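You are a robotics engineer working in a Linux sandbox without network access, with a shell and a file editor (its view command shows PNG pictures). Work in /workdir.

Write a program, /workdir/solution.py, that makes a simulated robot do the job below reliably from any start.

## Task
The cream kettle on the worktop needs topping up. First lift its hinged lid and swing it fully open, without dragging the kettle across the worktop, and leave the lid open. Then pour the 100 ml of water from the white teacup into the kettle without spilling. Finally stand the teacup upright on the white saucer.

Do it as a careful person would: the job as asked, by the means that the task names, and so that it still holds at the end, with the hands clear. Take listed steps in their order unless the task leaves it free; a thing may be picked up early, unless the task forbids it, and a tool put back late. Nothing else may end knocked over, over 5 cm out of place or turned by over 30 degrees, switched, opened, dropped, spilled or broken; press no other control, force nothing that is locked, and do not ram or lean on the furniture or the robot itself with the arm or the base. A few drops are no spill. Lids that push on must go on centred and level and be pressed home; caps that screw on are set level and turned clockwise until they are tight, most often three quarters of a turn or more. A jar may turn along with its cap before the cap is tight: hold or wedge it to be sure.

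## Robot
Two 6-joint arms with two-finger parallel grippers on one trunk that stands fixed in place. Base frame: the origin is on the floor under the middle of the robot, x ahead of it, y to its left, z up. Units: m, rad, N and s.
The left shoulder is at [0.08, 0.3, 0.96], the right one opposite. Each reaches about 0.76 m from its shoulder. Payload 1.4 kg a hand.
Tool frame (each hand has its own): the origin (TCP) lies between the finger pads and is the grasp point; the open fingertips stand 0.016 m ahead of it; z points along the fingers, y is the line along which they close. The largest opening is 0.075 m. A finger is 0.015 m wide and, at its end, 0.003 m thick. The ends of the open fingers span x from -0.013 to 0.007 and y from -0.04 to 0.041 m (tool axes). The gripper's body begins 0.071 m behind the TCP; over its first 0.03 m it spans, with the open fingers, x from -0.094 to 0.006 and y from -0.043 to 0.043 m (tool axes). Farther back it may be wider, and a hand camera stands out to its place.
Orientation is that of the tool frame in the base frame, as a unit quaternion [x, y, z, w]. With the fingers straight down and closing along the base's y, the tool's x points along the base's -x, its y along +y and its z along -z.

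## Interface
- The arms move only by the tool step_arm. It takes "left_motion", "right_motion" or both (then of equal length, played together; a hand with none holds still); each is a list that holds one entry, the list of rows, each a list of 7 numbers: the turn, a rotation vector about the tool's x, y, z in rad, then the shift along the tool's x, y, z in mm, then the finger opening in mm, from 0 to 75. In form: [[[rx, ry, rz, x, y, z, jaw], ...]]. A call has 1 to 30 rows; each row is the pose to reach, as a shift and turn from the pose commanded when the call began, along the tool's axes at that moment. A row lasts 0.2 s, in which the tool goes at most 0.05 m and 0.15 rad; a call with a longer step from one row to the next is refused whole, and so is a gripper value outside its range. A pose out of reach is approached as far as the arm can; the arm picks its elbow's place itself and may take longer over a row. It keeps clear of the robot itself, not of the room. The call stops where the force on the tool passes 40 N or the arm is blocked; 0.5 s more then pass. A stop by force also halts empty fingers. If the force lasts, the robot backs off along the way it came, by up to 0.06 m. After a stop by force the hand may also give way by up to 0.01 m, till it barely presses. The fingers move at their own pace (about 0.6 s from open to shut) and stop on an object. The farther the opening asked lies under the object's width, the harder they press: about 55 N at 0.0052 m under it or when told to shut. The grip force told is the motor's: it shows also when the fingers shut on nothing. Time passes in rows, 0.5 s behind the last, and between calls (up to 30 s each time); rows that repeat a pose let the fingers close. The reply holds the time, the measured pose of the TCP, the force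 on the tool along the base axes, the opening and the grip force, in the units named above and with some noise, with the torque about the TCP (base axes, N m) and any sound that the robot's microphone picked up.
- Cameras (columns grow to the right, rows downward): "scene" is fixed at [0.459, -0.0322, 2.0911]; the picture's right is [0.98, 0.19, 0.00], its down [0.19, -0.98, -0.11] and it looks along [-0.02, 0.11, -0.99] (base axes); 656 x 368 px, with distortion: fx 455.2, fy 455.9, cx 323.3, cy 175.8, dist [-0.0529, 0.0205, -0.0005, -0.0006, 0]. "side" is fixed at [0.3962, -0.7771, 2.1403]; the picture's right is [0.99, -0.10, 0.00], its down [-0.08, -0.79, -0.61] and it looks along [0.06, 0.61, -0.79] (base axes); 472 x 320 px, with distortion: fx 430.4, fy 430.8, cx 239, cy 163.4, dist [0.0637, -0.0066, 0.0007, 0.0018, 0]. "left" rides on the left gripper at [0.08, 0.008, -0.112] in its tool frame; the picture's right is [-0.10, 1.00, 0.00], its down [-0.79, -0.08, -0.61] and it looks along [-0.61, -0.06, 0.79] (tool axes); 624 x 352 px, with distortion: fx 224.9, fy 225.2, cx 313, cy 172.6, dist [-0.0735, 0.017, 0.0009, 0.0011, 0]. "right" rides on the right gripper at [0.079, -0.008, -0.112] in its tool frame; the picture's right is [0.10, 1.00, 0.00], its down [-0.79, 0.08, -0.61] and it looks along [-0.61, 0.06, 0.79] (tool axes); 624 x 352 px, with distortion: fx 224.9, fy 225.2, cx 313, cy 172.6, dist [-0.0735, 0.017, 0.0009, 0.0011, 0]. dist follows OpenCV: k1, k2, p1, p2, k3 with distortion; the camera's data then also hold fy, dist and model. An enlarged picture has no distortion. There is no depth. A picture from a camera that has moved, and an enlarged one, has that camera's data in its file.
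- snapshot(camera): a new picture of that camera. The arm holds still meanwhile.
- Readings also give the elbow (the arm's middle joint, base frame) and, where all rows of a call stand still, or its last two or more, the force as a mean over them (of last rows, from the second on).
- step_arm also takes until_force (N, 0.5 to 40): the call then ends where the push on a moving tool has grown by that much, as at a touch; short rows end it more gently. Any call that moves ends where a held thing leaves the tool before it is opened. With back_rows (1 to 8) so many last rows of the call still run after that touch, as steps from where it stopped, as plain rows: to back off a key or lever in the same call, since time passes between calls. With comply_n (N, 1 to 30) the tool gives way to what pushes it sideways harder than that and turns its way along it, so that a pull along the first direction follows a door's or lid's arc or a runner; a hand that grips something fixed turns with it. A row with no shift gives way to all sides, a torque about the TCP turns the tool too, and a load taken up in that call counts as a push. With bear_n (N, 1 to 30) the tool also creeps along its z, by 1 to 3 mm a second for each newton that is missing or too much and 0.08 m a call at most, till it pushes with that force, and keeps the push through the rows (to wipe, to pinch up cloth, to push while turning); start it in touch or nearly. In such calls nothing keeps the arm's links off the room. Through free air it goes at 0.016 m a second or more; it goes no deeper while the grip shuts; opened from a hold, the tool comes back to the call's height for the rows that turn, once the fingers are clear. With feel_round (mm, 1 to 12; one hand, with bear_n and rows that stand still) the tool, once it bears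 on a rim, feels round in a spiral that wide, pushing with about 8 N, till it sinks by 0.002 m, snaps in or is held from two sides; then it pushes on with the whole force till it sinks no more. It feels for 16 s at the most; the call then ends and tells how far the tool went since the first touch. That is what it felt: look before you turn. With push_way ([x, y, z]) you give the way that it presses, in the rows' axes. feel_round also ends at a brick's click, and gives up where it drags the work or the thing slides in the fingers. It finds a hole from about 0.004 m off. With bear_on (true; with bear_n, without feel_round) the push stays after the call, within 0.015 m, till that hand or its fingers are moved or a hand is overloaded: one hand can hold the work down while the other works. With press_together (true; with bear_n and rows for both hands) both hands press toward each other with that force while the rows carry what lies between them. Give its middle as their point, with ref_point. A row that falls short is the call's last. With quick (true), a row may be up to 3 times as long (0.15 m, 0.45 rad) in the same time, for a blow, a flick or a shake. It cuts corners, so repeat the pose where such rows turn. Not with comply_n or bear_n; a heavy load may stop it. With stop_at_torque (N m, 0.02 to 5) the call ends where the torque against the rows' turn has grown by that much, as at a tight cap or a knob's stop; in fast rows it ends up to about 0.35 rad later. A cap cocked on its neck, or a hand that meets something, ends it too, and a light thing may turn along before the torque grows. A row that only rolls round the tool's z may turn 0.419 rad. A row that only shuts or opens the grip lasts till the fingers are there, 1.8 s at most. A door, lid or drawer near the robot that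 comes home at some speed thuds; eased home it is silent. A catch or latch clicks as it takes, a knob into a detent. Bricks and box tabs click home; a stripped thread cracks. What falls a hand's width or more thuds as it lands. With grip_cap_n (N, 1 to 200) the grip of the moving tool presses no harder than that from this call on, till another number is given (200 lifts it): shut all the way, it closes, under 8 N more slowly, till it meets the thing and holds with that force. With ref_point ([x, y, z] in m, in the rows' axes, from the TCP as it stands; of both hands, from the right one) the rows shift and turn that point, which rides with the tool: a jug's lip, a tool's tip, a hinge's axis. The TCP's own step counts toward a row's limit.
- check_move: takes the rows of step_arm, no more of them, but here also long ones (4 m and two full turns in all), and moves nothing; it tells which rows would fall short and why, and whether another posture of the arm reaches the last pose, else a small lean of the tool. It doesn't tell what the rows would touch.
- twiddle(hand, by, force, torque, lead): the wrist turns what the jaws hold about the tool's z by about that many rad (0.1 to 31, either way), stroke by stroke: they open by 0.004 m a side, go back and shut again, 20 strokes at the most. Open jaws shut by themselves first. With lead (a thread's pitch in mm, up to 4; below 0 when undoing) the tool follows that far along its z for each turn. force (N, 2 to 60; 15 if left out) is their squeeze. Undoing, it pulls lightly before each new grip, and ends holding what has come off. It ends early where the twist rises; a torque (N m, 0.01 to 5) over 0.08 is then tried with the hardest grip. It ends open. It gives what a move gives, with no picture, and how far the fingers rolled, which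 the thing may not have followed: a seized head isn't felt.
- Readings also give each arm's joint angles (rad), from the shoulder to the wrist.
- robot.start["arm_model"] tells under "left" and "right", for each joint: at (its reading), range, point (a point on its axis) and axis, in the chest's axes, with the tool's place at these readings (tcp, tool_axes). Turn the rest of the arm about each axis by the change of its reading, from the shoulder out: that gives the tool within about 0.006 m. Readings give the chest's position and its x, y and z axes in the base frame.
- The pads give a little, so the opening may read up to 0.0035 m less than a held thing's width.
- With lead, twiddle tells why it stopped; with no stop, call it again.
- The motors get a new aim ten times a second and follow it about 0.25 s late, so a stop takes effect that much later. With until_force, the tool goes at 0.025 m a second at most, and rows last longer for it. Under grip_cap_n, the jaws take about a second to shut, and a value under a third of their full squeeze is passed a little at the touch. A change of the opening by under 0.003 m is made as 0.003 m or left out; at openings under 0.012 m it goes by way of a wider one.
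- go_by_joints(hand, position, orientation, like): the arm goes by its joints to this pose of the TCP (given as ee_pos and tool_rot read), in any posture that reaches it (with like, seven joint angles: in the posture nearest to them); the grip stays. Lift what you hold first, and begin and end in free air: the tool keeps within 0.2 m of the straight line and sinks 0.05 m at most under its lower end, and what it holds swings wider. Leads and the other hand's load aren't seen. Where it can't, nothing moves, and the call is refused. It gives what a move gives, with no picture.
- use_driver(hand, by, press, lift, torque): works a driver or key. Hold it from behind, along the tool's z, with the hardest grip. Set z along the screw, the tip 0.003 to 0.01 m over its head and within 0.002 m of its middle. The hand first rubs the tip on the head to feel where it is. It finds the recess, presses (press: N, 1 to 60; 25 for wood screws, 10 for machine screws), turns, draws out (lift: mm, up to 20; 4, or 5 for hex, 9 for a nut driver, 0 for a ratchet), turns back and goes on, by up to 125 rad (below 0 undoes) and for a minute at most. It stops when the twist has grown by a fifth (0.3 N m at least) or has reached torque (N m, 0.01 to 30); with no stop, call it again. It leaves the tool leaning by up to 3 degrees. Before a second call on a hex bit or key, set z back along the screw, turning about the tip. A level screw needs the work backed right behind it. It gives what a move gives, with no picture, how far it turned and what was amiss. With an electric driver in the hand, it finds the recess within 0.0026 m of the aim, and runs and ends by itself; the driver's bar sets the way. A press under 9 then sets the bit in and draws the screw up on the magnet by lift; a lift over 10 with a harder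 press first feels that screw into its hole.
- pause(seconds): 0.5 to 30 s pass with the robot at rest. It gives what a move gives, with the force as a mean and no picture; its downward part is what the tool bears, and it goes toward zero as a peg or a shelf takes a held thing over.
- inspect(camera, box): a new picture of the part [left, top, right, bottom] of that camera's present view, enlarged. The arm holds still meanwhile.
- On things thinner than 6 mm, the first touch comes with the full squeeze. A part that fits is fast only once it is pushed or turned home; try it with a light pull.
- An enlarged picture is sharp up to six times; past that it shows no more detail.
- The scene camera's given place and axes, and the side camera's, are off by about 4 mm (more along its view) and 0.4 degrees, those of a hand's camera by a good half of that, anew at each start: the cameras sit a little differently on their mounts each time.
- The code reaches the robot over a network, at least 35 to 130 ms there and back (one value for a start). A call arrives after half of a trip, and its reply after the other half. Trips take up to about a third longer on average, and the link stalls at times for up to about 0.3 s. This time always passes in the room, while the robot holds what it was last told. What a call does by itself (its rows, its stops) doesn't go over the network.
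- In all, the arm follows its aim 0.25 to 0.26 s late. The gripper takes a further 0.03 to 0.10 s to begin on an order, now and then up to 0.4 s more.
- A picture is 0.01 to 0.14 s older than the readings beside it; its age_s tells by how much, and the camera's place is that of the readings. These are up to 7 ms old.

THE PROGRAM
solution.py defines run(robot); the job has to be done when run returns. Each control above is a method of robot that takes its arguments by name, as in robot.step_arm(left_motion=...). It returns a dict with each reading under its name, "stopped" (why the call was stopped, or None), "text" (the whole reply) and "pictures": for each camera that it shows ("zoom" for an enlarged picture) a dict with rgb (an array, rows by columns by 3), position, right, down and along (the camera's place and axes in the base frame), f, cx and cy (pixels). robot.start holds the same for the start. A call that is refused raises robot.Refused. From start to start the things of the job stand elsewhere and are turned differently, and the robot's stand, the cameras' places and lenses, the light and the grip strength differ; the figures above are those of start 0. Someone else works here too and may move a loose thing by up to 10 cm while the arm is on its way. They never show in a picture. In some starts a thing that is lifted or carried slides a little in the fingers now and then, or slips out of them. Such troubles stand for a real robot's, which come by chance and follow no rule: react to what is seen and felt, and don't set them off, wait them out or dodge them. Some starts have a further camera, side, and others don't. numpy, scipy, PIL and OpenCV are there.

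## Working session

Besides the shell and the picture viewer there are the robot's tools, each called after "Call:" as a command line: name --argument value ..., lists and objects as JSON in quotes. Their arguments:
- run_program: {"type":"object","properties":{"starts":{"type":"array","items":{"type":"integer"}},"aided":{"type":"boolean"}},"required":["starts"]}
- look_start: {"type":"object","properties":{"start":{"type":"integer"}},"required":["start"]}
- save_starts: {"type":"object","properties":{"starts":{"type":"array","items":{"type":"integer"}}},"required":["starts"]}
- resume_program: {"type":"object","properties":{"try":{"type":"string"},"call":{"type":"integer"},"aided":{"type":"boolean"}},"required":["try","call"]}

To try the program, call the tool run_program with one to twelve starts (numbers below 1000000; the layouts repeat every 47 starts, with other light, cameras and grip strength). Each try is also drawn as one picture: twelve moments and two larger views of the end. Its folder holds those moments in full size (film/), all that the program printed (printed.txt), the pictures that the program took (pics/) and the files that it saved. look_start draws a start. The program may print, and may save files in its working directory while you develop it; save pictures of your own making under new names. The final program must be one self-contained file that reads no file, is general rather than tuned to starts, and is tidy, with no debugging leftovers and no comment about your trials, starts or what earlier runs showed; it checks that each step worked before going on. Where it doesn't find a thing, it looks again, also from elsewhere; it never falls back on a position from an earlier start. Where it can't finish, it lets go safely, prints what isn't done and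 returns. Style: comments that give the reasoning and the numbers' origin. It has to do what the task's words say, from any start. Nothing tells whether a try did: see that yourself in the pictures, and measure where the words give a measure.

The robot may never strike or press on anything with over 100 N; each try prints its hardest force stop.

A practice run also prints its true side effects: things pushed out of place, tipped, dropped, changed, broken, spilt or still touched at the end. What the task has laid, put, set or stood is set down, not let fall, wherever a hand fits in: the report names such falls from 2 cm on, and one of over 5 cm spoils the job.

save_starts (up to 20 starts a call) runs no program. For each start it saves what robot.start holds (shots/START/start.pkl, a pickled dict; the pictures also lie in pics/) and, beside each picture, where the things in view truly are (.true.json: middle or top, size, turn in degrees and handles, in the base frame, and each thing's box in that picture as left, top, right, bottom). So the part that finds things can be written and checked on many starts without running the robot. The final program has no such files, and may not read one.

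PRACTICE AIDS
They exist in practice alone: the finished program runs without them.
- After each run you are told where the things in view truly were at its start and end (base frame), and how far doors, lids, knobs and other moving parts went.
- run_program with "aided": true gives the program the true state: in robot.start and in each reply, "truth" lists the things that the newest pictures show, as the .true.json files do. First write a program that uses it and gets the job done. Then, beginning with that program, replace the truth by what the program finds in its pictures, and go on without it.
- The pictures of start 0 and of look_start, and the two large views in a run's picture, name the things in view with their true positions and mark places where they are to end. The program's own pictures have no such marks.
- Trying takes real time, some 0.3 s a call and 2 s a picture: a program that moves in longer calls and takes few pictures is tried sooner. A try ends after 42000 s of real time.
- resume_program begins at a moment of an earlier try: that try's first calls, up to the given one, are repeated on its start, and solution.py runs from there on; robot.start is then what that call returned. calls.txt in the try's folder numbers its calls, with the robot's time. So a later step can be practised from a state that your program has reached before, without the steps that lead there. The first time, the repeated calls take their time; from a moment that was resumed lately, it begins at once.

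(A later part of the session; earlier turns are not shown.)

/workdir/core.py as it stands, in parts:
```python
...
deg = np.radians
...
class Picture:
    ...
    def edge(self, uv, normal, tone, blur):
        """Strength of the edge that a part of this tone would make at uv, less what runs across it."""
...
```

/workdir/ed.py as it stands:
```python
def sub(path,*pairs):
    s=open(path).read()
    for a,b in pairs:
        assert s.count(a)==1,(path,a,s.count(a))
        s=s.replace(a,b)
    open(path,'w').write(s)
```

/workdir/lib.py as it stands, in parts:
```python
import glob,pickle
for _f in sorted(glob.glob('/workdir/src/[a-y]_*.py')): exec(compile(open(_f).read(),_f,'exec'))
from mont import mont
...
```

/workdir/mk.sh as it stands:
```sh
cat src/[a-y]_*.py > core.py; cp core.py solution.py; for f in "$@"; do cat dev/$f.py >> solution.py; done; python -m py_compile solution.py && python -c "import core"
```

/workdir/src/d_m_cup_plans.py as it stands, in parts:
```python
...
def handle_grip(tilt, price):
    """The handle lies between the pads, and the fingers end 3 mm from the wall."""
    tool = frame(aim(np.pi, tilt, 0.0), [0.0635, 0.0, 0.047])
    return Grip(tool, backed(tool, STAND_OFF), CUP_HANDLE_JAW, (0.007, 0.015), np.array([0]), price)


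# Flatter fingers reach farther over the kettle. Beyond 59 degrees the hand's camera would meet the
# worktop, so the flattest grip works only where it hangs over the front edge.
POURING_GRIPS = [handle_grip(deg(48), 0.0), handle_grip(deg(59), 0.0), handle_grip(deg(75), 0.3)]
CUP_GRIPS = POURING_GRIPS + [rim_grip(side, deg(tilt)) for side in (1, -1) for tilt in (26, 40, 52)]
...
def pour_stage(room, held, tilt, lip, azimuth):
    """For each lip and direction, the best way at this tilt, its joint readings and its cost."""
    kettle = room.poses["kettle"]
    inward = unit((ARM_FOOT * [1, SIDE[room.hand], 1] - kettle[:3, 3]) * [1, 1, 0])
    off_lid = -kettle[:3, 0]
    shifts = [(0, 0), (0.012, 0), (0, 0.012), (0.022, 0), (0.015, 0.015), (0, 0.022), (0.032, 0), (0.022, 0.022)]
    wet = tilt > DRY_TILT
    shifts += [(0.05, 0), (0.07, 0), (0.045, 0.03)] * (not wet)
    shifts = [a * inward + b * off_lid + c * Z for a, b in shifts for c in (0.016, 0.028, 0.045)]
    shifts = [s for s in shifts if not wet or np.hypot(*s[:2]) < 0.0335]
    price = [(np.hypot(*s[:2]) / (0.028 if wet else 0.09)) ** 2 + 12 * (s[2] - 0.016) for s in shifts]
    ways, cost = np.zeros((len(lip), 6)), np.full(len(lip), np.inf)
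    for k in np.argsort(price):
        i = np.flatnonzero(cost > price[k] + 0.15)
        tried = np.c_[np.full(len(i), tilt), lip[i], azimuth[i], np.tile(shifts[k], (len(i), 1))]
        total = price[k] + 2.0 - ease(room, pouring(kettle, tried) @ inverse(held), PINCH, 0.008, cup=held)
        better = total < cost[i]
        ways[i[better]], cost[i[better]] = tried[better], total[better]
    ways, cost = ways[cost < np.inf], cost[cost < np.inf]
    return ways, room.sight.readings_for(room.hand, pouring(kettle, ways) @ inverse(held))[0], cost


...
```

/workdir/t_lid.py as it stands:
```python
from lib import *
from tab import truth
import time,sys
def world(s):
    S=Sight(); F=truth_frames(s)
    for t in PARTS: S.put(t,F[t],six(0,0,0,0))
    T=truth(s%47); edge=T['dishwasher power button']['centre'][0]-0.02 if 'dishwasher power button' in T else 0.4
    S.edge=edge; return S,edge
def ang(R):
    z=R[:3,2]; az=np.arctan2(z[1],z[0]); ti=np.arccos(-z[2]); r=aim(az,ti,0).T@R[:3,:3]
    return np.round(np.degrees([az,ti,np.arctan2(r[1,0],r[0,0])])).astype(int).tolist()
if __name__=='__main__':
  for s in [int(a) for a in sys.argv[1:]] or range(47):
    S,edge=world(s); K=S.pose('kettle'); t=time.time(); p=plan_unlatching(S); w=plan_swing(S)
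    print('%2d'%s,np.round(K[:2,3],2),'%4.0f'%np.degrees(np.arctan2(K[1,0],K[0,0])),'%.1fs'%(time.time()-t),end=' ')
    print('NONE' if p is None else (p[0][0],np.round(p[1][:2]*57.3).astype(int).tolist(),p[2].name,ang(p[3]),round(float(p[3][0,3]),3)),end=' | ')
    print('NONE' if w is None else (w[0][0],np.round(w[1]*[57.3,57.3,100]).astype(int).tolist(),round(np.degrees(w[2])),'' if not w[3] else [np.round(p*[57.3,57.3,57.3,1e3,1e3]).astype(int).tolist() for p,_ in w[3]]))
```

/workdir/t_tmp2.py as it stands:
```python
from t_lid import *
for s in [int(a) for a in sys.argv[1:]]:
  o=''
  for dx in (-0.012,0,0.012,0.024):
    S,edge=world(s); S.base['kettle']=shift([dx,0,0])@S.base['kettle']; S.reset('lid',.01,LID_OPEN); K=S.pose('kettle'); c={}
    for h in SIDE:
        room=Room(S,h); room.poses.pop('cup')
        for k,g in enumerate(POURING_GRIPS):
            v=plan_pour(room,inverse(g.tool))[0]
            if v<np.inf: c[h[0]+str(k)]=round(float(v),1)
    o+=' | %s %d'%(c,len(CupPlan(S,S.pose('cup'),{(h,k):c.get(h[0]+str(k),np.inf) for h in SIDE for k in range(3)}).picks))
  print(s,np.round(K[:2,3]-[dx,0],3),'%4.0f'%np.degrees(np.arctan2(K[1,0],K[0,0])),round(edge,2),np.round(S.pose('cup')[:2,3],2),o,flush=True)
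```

```bash
cd /workdir && cat > /tmp/e6.py <<'EOF'
import sys,re,glob; sys.path.insert(0,'/workdir')
from ed import sub
sub('src/d_m_cup_plans.py',
("# worktop, so the flattest grip works only where it hangs over the front edge.\nPOURING_GRIPS = [handle_grip(deg(48), 0.0), handle_grip(deg(59), 0.0), handle_grip(deg(75), 0.3)]",
 "# worktop, so the two flattest grips work only where it hangs over the front edge.\nPOURING_GRIPS = [handle_grip(deg(tilt), price) for tilt, price in ((48, 0.0), (59, 0.0), (75, 0.3), (86, 1.2))]"),
('''    shifts = [a * inward + b * off_lid + c * Z for a, b in shifts for c in (0.016, 0.028, 0.045)]
''','''    shifts = [a * inward + b * off_lid for a, b in shifts]
    aside = np.sign(inward @ kettle[:3, 1]) * kettle[:3, 1]
    shifts += [0.025 * aside, 0.05 * aside, 0.05 * aside + 0.03 * inward]
    shifts = [s + height * Z for s in shifts for height in (0.016, 0.028, 0.045)]
'''))
EOF
python /tmp/e6.py; sed -i 's/for k in range(3)/for k in range(4)/' t_tmp2.py; export OMP_NUM_THREADS=1; python t_tmp2.py 37 21 & python t_tmp2.py 19 6; wait; python t_dry.py 37 & python t_dry.py 19 2; wait
```

```text
19 [ 0.741 -0.152]  160 0.38 [0.45 0.19]  | {'r1': 4.6, 'r2': 1.4, 'r3': 1.0} 52 | {'r1': 6.1, 'r2': 2.0, 'r3': 1.1} 52 | {'r1': 7.8, 'r2': 3.1, 'r3': 1.6} 52 | {'r2': 4.9, 'r3': 3.1} 52
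37 [ 0.698 -0.095] -171 0.33 [0.42 0.08]  | {'l2': 3.5, 'l3': 1.7, 'r1': 9.2, 'r2': 5.4, 'r3': 4.5} 78 | {'l2': 5.1, 'l3': 2.5, 'r2': 6.7, 'r3': 5.9} 78 | {'l2': 6.7, 'l3': 3.9, 'r3': 9.8} 78 | {'l2': 9.3, 'l3': 6.8} 78
6 [ 0.719 -0.042]  159 0.4 [0.57 0.17]  | {'r1': 3.8, 'r2': 1.3, 'r3': 0.7} 22 | {'r1': 4.8, 'r2': 1.5, 'r3': 0.7} 22 | {'r1': 6.6, 'r2': 1.8, 'r3': 1.1} 22 | {'r2': 2.4, 'r3': 1.5} 22
21 [0.732 0.088]  113 0.38 [0.42 0.27]  | {'l1': 2.9, 'l2': 0.9, 'l3': 0.6, 'r2': 2.4, 'r3': 1.2} 46 | {'l1': 3.7, 'l2': 1.0, 'l3': 0.6, 'r2': 3.4, 'r3': 1.7} 46 | {'l1': 4.7, 'l2': 1.2, 'l3': 0.7, 'r2': 5.0, 'r3': 2.5} 46 | {'l2': 1.6, 'l3': 0.8, 'r3': 4.2} 46
19 198s cpu  23s Ur233/93-h l5 r2P
37 229s cpu  23s Ur225/93-h l6 l3P r0
 2 192s cpu  32s Ul105/80-s l8 r2P
```

```bash
cd /workdir && sh mk.sh trace spy
```

```text
(no output)
```

Call:
run_program --starts '[37,19,21,40,9,12,17,43]' --aided true

```text
start 37: the program ran to its end; ended at 570 s after 366 calls; force stops 0; side effects: none; picture: runs/055_start37/film.png
truly, at the start (base frame, m): kettle lid middle [0.698, -0.095, 1.109], turned to -0.0 degrees (shut 0.0, open 82.0); teacup middle [0.432, 0.076, 0.941], turned -10.0 degrees; kettle middle [0.67, -0.099, 1.008], turned -171.0 degrees; saucer middle [0.437, -0.381, 0.92], turned -163.0 degrees; dishwasher power button middle [0.35, 0.22, 0.771], slid to -0.0 (shut 0.0, open 0.002); dishwasher program dial middle [0.341, 0.16, 0.777], turned to 0.0 degrees (shut 0.0, open 240.0); top right waiters' station drawer middle [0.576, -0.422, 0.788], slid to 0.0 (shut 0.0, open 0.475); dishwasher start button middle [0.35, -0.12, 0.771], slid to -0.0 (shut 0.0, open 0.002)
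truly, at the end (base frame, m): kettle lid middle [0.622, -0.107, 1.166], turned to 82.0 degrees (shut 0.0, open 82.0); teacup middle [0.432, -0.38, 0.947], turned 168.0 degrees; kettle middle [0.641, -0.098, 1.008], turned -155.0 degrees; saucer middle [0.437, -0.381, 0.92], turned -163.0 degrees; coffee machine pod lever middle [0.635, -0.65, 1.145], turned to -0.0 degrees (shut 0.0, open 95.0)
truly, parts that move: kettle lid turns from 0 (shut) to 82 (open) degrees: -0 at the start, -0 to 82 on the way, 82 at the end; dishwasher power button slides from 0 (shut) to 2 (open) mm: -0 at the start, -0 to -0 on the way, -0 at the end; dishwasher program dial turns from 0 (shut) to 240 (open) degrees: 0 at the start, 0 to 0 on the way, 0 at the end; top right waiters' station drawer slides from 0 (shut) to 475 (open) mm: 0 at the start, 0 to 0 on the way, 0 at the end; dishwasher start button slides from 0 (shut) to 2 (open) mm: -0 at the start, -0 to -0 on the way, -0 at the end; coffee machine pod lever turns from 0 (shut) to 95 (open) degrees: -0 at the start, -0 to -0 on the way, -0 at the end; kettle switch turns from 0 (shut) to 14 (open) degrees: -0 at the start, -0 to -0 on the way, 0 at the end; washing-up liquid's pump slides from 0 (shut) to 15 (open) mm: -0 at the start, -0 to -0 on the way, -0 at the end
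Setback: the lid didn't stay open
Setback: the lid didn't stay open
Done: the lid is open, the water is in the kettle and the cup stands on the saucer.

start 19: the program ran to its end; ended at 411 s after 239 calls; force stops 0; side effects: none; picture: runs/055_start19/film.png
truly, at the start (base frame, m): kettle lid middle [0.741, -0.152, 1.109], turned to -0.0 degrees (shut 0.0, open 82.0); teacup middle [0.449, 0.199, 0.941], turned 82.0 degrees; kettle middle [0.715, -0.142, 1.008], turned 160.0 degrees; saucer middle [0.474, -0.441, 0.92], turned 159.0 degrees; dishwasher power button middle [0.4, 0.12, 0.771], slid to -0.0 (shut 0.0, open 0.002); dishwasher program dial middle [0.391, 0.06, 0.777], turned to 0.0 degrees (shut 0.0, open 240.0); kettle base middle [0.672, -0.402, 0.921], turned -90.0 degrees; top right waiters' station drawer middle [0.626, -0.522, 0.788], slid to 0.0 (shut 0.0, open 0.475)
truly, at the end (base frame, m): kettle lid middle [0.695, -0.134, 1.166], turned to 81.9 degrees (shut 0.0, open 82.0); teacup middle [0.465, -0.445, 0.947], turned -159.0 degrees; kettle middle [0.716, -0.141, 1.008], turned 160.0 degrees; saucer middle [0.474, -0.441, 0.92], turned 159.0 degrees
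truly, parts that move: kettle lid turns from 0 (shut) to 82 (open) degrees: -0 at the start, -0 to 81.9 on the way, 81.9 at the end; dishwasher power button slides from 0 (shut) to 2 (open) mm: -0 at the start, -0 to -0 on the way, -0 at the end; dishwasher program dial turns from 0 (shut) to 240 (open) degrees: 0 at the start, 0 to 0 on the way, 0 at the end; top right waiters' station drawer slides from 0 (shut) to 475 (open) mm: 0 at the start, 0 to 0 on the way, 0 at the end; kettle switch turns from 0 (shut) to 14 (open) degrees: -0 at the start, -0 to -0 on the way, 0 at the end; washing-up liquid's pump slides from 0 (shut) to 15 (open) mm: -0 at the start, -0 to -0 on the way, -0 at the end; coffee machine pod lever turns from 0 (shut) to 95 (open) degrees: -0 at the start, -0 to -0 on the way, -0 at the end; socket switch turns from -7 (shut) to 7 (open) degrees: -7 at the start, -7 to -7 on the way, -7 at the end
Done: the lid is open, the water is in the kettle and the cup stands on the saucer.

start 21: the program ran to its end; ended at 400 s after 243 calls; force stops 0; side effects: none; picture: runs/055_start21/film.png
truly, at the start (base frame, m): kettle lid middle [0.732, 0.088, 1.109], turned to -0.0 degrees (shut 0.0, open 82.0); teacup middle [0.427, 0.279, 0.941], turned 69.0 degrees; kettle middle [0.722, 0.114, 1.008], turned 113.0 degrees; saucer middle [0.483, -0.211, 0.92], turned -1.0 degrees; dishwasher power button middle [0.4, 0.22, 0.771], slid to -0.0 (shut 0.0, open 0.002); dishwasher start button middle [0.4, -0.12, 0.771], slid to -0.0 (shut 0.0, open 0.002); dishwasher program dial middle [0.391, 0.16, 0.777], turned to 0.0 degrees (shut 0.0, open 240.0); top right waiters' station drawer middle [0.626, -0.422, 0.788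], slid to 0.0 (shut 0.0, open 0.475); second right waiters' station drawer middle [0.626, -0.422, 0.642], slid to 0.0 (shut 0.0, open 0.475); kettle base middle [0.728, -0.265, 0.921], turned -90.0 degrees
truly, at the end (base frame, m): kettle lid middle [0.719, 0.154, 1.166], turned to 81.8 degrees (shut 0.0, open 82.0); teacup middle [0.476, -0.21, 0.947], turned 160.0 degrees; kettle middle [0.725, 0.134, 1.008], turned 106.0 degrees; saucer middle [0.483, -0.211, 0.92], turned -1.0 degrees
truly, parts that move: kettle lid turns from 0 (shut) to 82 (open) degrees: -0 at the start, -0 to 82 on the way, 81.8 at the end; dishwasher power button slides from 0 (shut) to 2 (open) mm: -0 at the start, -0 to -0 on the way, -0 at the end; dishwasher start button slides from 0 (shut) to 2 (open) mm: -0 at the start, -0 to -0 on the way, -0 at the end; dishwasher program dial turns from 0 (shut) to 240 (open) degrees: 0 at the start, 0 to 0 on the way, 0 at the end; top right waiters' station drawer slides from 0 (shut) to 475 (open) mm: 0 at the start, 0 to 0 on the way, 0 at the end; second right waiters' station drawer slides from 0 (shut) to 475 (open) mm: 0 at the start, 0 to 0 on the way, 0 at the end; kettle switch turns from 0 (shut) to 14 (open) degrees: -0 at the start, -0 to -0 on the way, 0 at the end; washing-up liquid's pump slides from 0 (shut) to 15 (open) mm: -0 at the start, -0 to -0 on the way, -0 at the end
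Setback: the arm stopped (stopped in row 15 (left hand): the held thing left the tool; the commanded pose is now the measured one)
Done: the lid is open, the water is in the kettle and the cup stands on the saucer.

start 40: the program ran to its end; ended at 442 s after 260 calls; force stops 0; side effects: none; picture: runs/055_start40/film.png
truly, at the start (base frame, m): kettle lid middle [0.705, 0.018, 1.109], turned to -0.0 degrees (shut 0.0, open 82.0); teacup middle [0.514, 0.307, 0.941], turned 115.0 degrees; kettle middle [0.678, 0.011, 1.008], turned -165.0 degrees; saucer middle [0.504, -0.237, 0.92], turned -65.0 degrees; dishwasher program dial middle [0.391, 0.26, 0.777], turned to 0.0 degrees (shut 0.0, open 240.0); dishwasher power button middle [0.4, 0.32, 0.771], slid to -0.0 (shut 0.0, open 0.002); dishwasher start button middle [0.4, -0.02, 0.771], slid to -0.0 (shut 0.0, open 0.002); top right waiters' station drawer middle [0.626, -0.322, 0.788], slid to 0.0 (shut 0.0, open 0.475); kettle switch middle [0.629, 0.098, 0.932], turned to -0.0 degrees (shut 0.0, open 14.0); second right waiters' station drawer middle [0.626, -0.322, 0.642], slid to 0.0 (shut 0.0, open 0.475); dishwasher door middle [0.437, 0.22, 0.467], turned to -0.0 degrees (shut 0.0, open 88.0)
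truly, at the end (base frame, m): kettle lid middle [0.704, 0.016, 1.109], turned to -0.0 degrees (shut 0.0, open 82.0); teacup middle [0.514, 0.307, 0.941], turned 115.0 degrees; kettle middle [0.677, 0.009, 1.008], turned -164.0 degrees; saucer middle [0.504, -0.237, 0.92], turned -65.0 degrees; coffee machine pod lever middle [0.685, -0.55, 1.145], turned to -0.0 degrees (shut 0.0, open 95.0)
truly, parts that move: kettle lid turns from 0 (shut) to 82 (open) degrees: -0 at the start, -0 to 0.1 on the way, -0 at the end; dishwasher program dial turns from 0 (shut) to 240 (open) degrees: 0 at the start, 0 to 0 on the way, 0 at the end; dishwasher power button slides from 0 (shut) to 2 (open) mm: -0 at the start, -0 to -0 on the way, -0 at the end; dishwasher start button slides from 0 (shut) to 2 (open) mm: -0 at the start, -0 to -0 on the way, -0 at the end; top right waiters' station drawer slides from 0 (shut) to 475 (open) mm: 0 at the start, 0 to 0 on the way, 0 at the end; kettle switch turns from 0 (shut) to 14 (open) degrees: -0 at the start, -0 to -0 on the way, 0 at the end; second right waiters' station drawer slides from 0 (shut) to 475 (open) mm: 0 at the start, 0 to 0 on the way, 0 at the end; dishwasher door turns from 0 (shut) to 88 (open) degrees: -0 at the start, -0 to -0 on the way, -0 at the end
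Setback: the arm stopped (stopped in row 5 (left hand): the held thing left the tool; the commanded pose is now the measured one)
Setback: the arm stopped (stopped in row 5 (left hand): the held thing left the tool; the commanded pose is now the measured one)
Setback: the arm stopped (stopped in row 6 (left hand): the held thing left the tool; the commanded pose is now the measured one)
Setback: the arm stopped (stopped in row 5 (left hand): the held thing left the tool; the commanded pose is now the measured one)
Setback: the arm stopped (stopped in row 4 (left hand): the held thing left the tool; the commanded pose is now the measured one)
Setback: the arm stopped (stopped in row 5 (left hand): the held thing left the tool; the commanded pose is now the measured one)
Not done: opening the lid, pouring the water, standing the cup on the saucer, leaving the lid open

start 9: the program ran to its end; ended at 377 s after 232 calls; force stops 0; side effects: none; picture: runs/055_start9/film.png
truly, at the start (base frame, m): kettle lid middle [0.62, 0.002, 1.109], turned to -0.0 degrees (shut 0.0, open 82.0); teacup middle [0.685, 0.302, 0.941], turned -49.0 degrees; kettle middle [0.64, 0.021, 1.008], turned 45.0 degrees; saucer middle [0.536, -0.229, 0.92], turned 162.0 degrees; dishwasher power button middle [0.45, 0.27, 0.771], slid to -0.0 (shut 0.0, open 0.002); dishwasher program dial middle [0.441, 0.21, 0.777], turned to 0.0 degrees (shut 0.0, open 240.0); dishwasher start button middle [0.45, -0.07, 0.771], slid to -0.0 (shut 0.0, open 0.002); top right waiters' station drawer middle [0.676, -0.372, 0.788], slid to 0.0 (shut 0.0, open 0.475); kettle base middle [0.738, -0.252, 0.921], turned -90.0 degrees; second right waiters' station drawer middle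 [0.676, -0.372, 0.642], slid to 0.0 (shut 0.0, open 0.475)
truly, at the end (base frame, m): kettle lid middle [0.654, 0.037, 1.166], turned to 82.0 degrees (shut 0.0, open 82.0); teacup middle [0.527, -0.229, 0.947], turned -174.0 degrees; kettle middle [0.639, 0.021, 1.008], turned 45.0 degrees; saucer middle [0.536, -0.229, 0.92], turned 162.0 degrees
truly, parts that move: kettle lid turns from 0 (shut) to 82 (open) degrees: -0 at the start, -0 to 82 on the way, 82 at the end; dishwasher power button slides from 0 (shut) to 2 (open) mm: -0 at the start, -0 to -0 on the way, -0 at the end; dishwasher program dial turns from 0 (shut) to 240 (open) degrees: 0 at the start, 0 to 0 on the way, 0 at the end; dishwasher start button slides from 0 (shut) to 2 (open) mm: -0 at the start, -0 to -0 on the way, -0 at the end; top right waiters' station drawer slides from 0 (shut) to 475 (open) mm: 0 at the start, 0 to 0 on the way, 0 at the end; second right waiters' station drawer slides from 0 (shut) to 475 (open) mm: 0 at the start, 0 to 0 on the way, 0 at the end; kettle switch turns from 0 (shut) to 14 (open) degrees: -0 at the start, -0 to -0 on the way, 0 at the end; coffee machine pod lever turns from 0 (shut) to 95 (open) degrees: -0 at the start, -0 to -0 on the way, -0 at the end
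Done: the lid is open, the water is in the kettle and the cup stands on the saucer.

start 12: the program ran to its end; ended at 373 s after 224 calls; force stops 0; side effects: none; picture: runs/055_start12/film.png
truly, at the start (base frame, m): kettle lid middle [0.673, -0.042, 1.109], turned to -0.0 degrees (shut 0.0, open 82.0); teacup middle [0.484, 0.109, 0.941], turned -5.0 degrees; kettle middle [0.645, -0.04, 1.008], turned 176.0 degrees; saucer middle [0.495, -0.355, 0.92], turned -175.0 degrees; dishwasher power button middle [0.4, 0.22, 0.771], slid to -0.0 (shut 0.0, open 0.002); dishwasher program dial middle [0.391, 0.16, 0.777], turned to 0.0 degrees (shut 0.0, open 240.0); dishwasher start button middle [0.4, -0.12, 0.771], slid to -0.0 (shut 0.0, open 0.002); top right waiters' station drawer middle [0.626, -0.422, 0.788], slid to 0.0 (shut 0.0, open 0.475); kettle base middle [0.684, -0.302, 0.921], turned -90.0 degrees; kettle switch middle [0.628, 0.059, 0.932], turned to -0.0 degrees (shut 0.0, open 14.0); second right waiters' station drawer middle [0.626, -0.422, 0.642], slid to 0.0 (shut 0.0, open 0.475)
truly, at the end (base frame, m): kettle lid middle [0.622, -0.037, 1.166], turned to 82.0 degrees (shut 0.0, open 82.0); teacup middle [0.487, -0.358, 0.947], turned -156.0 degrees; kettle middle [0.644, -0.038, 1.008], turned 175.0 degrees; saucer middle [0.495, -0.355, 0.92], turned -175.0 degrees; coffee machine pod lever middle [0.685, -0.65, 1.145], turned to -0.0 degrees (shut 0.0, open 95.0)
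truly, parts that move: kettle lid turns from 0 (shut) to 82 (open) degrees: -0 at the start, -0 to 82 on the way, 82 at the end; dishwasher power button slides from 0 (shut) to 2 (open) mm: -0 at the start, -0 to -0 on the way, -0 at the end; dishwasher program dial turns from 0 (shut) to 240 (open) degrees: 0 at the start, 0 to 0 on the way, 0 at the end; dishwasher start button slides from 0 (shut) to 2 (open) mm: -0 at the start, -0 to -0 on the way, -0 at the end; top right waiters' station drawer slides from 0 (shut) to 475 (open) mm: 0 at the start, 0 to 0 on the way, 0 at the end; kettle switch turns from 0 (shut) to 14 (open) degrees: -0 at the start, -0 to -0 on the way, 0 at the end; second right waiters' station drawer slides from 0 (shut) to 475 (open) mm: 0 at the start, 0 to 0 on the way, 0 at the end; coffee machine pod lever turns from 0 (shut) to 95 (open) degrees: -0 at the start, -0 to -0 on the way, -0 at the end
Done: the lid is open, the water is in the kettle and the cup stands on the saucer.

start 17: the program ran to its end; ended at 428 s after 273 calls; force stops 0; side effects: spilled 82 ml or g; something was spilt; picture: runs/055_start17/film.png
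truly, at the start (base frame, m): kettle lid middle [0.609, 0.026, 1.109], turned to -0.0 degrees (shut 0.0, open 82.0); teacup middle [0.586, 0.281, 0.941], turned 130.0 degrees; kettle middle [0.629, 0.045, 1.008], turned 45.0 degrees; saucer middle [0.482, -0.351, 0.92], turned -21.0 degrees; dishwasher power button middle [0.4, 0.22, 0.771], slid to -0.0 (shut 0.0, open 0.002); dishwasher program dial middle [0.391, 0.16, 0.777], turned to 0.0 degrees (shut 0.0, open 240.0); dishwasher start button middle [0.4, -0.12, 0.771], slid to -0.0 (shut 0.0, open 0.002); top right waiters' station drawer middle [0.626, -0.422, 0.788], slid to 0.0 (shut 0.0, open 0.475); kettle base middle [0.693, -0.302, 0.921], turned -90.0 degrees; second right waiters' station drawer middle [0.626, -0.422, 0.642], slid to 0.0 (shut 0.0, open 0.475)
truly, at the end (base frame, m): kettle lid middle [0.656, 0.066, 1.166], turned to 82.0 degrees (shut 0.0, open 82.0); teacup middle [0.472, -0.348, 0.947], turned 162.0 degrees; kettle middle [0.647, 0.046, 1.008], turned 66.0 degrees; saucer middle [0.482, -0.351, 0.92], turned -21.0 degrees
truly, parts that move: kettle lid turns from 0 (shut) to 82 (open) degrees: -0 at the start, -0 to 82 on the way, 82 at the end; dishwasher power button slides from 0 (shut) to 2 (open) mm: -0 at the start, -0 to -0 on the way, -0 at the end; dishwasher program dial turns from 0 (shut) to 240 (open) degrees: 0 at the start, 0 to 0 on the way, 0 at the end; dishwasher start button slides from 0 (shut) to 2 (open) mm: -0 at the start, -0 to -0 on the way, -0 at the end; top right waiters' station drawer slides from 0 (shut) to 475 (open) mm: 0 at the start, 0 to 0 on the way, 0 at the end; second right waiters' station drawer slides from 0 (shut) to 475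 (open) mm: 0 at the start, 0 to 0 on the way, 0 at the end; kettle switch turns from 0 (shut) to 14 (open) degrees: -0 at the start, -0 to -0 on the way, 0 at the end; coffee machine pod lever turns from 0 (shut) to 95 (open) degrees: -0 at the start, -0 to -0 on the way, -0 at the end
Setback: the arm stopped (stopped in row 11 (left hand): the held thing left the tool; the commanded pose is now the measured one)
Done: the lid is open, the water is in the kettle and the cup stands on the saucer.

start 43: the program ran to its end; ended at 480 s after 278 calls; force stops 0; side effects: none; picture: runs/055_start43/film.png
truly, at the start (base frame, m): kettle lid middle [0.59, 0.006, 1.109], turned to -0.0 degrees (shut 0.0, open 82.0); teacup middle [0.655, 0.255, 0.941], turned 3.0 degrees; kettle middle [0.576, 0.03, 1.008], turned 120.0 degrees; saucer middle [0.599, -0.271, 0.92], turned 11.0 degrees; dishwasher power button middle [0.5, 0.22, 0.771], slid to -0.0 (shut 0.0, open 0.002); dishwasher program dial middle [0.491, 0.16, 0.777], turned to 0.0 degrees (shut 0.0, open 240.0); dishwasher start button middle [0.5, -0.12, 0.771], slid to -0.0 (shut 0.0, open 0.002); kettle switch middle [0.648, 0.099, 0.932], turned to -0.0 degrees (shut 0.0, open 14.0); top right waiters' station drawer middle [0.726, -0.422, 0.788], slid to 0.0 (shut 0.0, open 0.475); kettle base middle [0.789, -0.302, 0.921], turned -90.0 degrees; second right waiters' station drawer middle [0.726, -0.422, 0.642], slid to 0.0 (shut 0.0, open 0.475)
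truly, at the end (base frame, m): kettle lid middle [0.565, 0.047, 1.166], turned to 82.0 degrees (shut 0.0, open 82.0); teacup middle [0.592, -0.275, 0.947], turned -159.0 degrees; kettle middle [0.576, 0.029, 1.008], turned 121.0 degrees; saucer middle [0.599, -0.271, 0.92], turned 11.0 degrees
truly, parts that move: kettle lid turns from 0 (shut) to 82 (open) degrees: -0 at the start, -0 to 82 on the way, 82 at the end; dishwasher power button slides from 0 (shut) to 2 (open) mm: -0 at the start, -0 to -0 on the way, -0 at the end; dishwasher program dial turns from 0 (shut) to 240 (open) degrees: 0 at the start, 0 to 0 on the way, 0 at the end; dishwasher start button slides from 0 (shut) to 2 (open) mm: -0 at the start, -0 to -0 on the way, -0 at the end; kettle switch turns from 0 (shut) to 14 (open) degrees: -0 at the start, -0 to -0 on the way, 0 at the end; top right waiters' station drawer slides from 0 (shut) to 475 (open) mm: 0 at the start, 0 to 0 on the way, 0 at the end; second right waiters' station drawer slides from 0 (shut) to 475 (open) mm: 0 at the start, 0 to 0 on the way, 0 at the end; coffee machine pod lever turns from 0 (shut) to 95 (open) degrees: -0 at the start, -0 to -0 on the way, -0 at the end
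Done: the lid is open, the water is in the kettle and the cup stands on the saucer.
```

```bash
cd /workdir && ls && ls runs 2>/dev/null | tail -20; cat tr.sh; wc -l src/*.py
```

```text
__pycache__
all.sh
cal.py
core.py
dev
ed.py
errm.py
lib.py
mk.sh
mont.py
ov.py
pics
resume.py
runs
shape.py
shots
show.py
solution.py
src
start0
t_cup.py
t_dry.py
t_edge.py
t_edge2.py
t_far.py
t_handle.py
t_held.py
t_lid.py
t_lid0.py
t_lidshape.py
t_open.py
t_pour.py
t_search.py
t_str.py
t_sup.py
t_sup2.py
t_tmp.py
t_tmp2.py
tab.py
tr.sh
trace.txt
tri.py
048_start2
049_start3
050_start1
050_start18
050_start29
050_start34
050_start6
050_start8
051_start18
052_start18
053_start18
054_start18
055_start12
055_start17
055_start19
055_start21
055_start37
055_start40
055_start43
055_start9
#!/bin/sh
# usage: tr.sh run_dir [from] [to]
grep -v 'joints allow' runs/$1/trace.txt | sed -e 's/np\.float64//g; s/np\.int64//g; s/array//g; s/np\.True_/T/g; s/np\.False_/F/g' | awk -v a=${2:-0} -v b=${3:-99999} '$1>=a && $1<=b' | cut -c1-190
   183 src/a_geometry.py
   488 src/b_sight.py
   279 src/c_room.py
   186 src/d_l_lid_plans.py
   168 src/d_m_cup_plans.py
   125 src/e_rig.py
   204 src/f_scout.py
   380 src/g_job.py
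  2013 total
```

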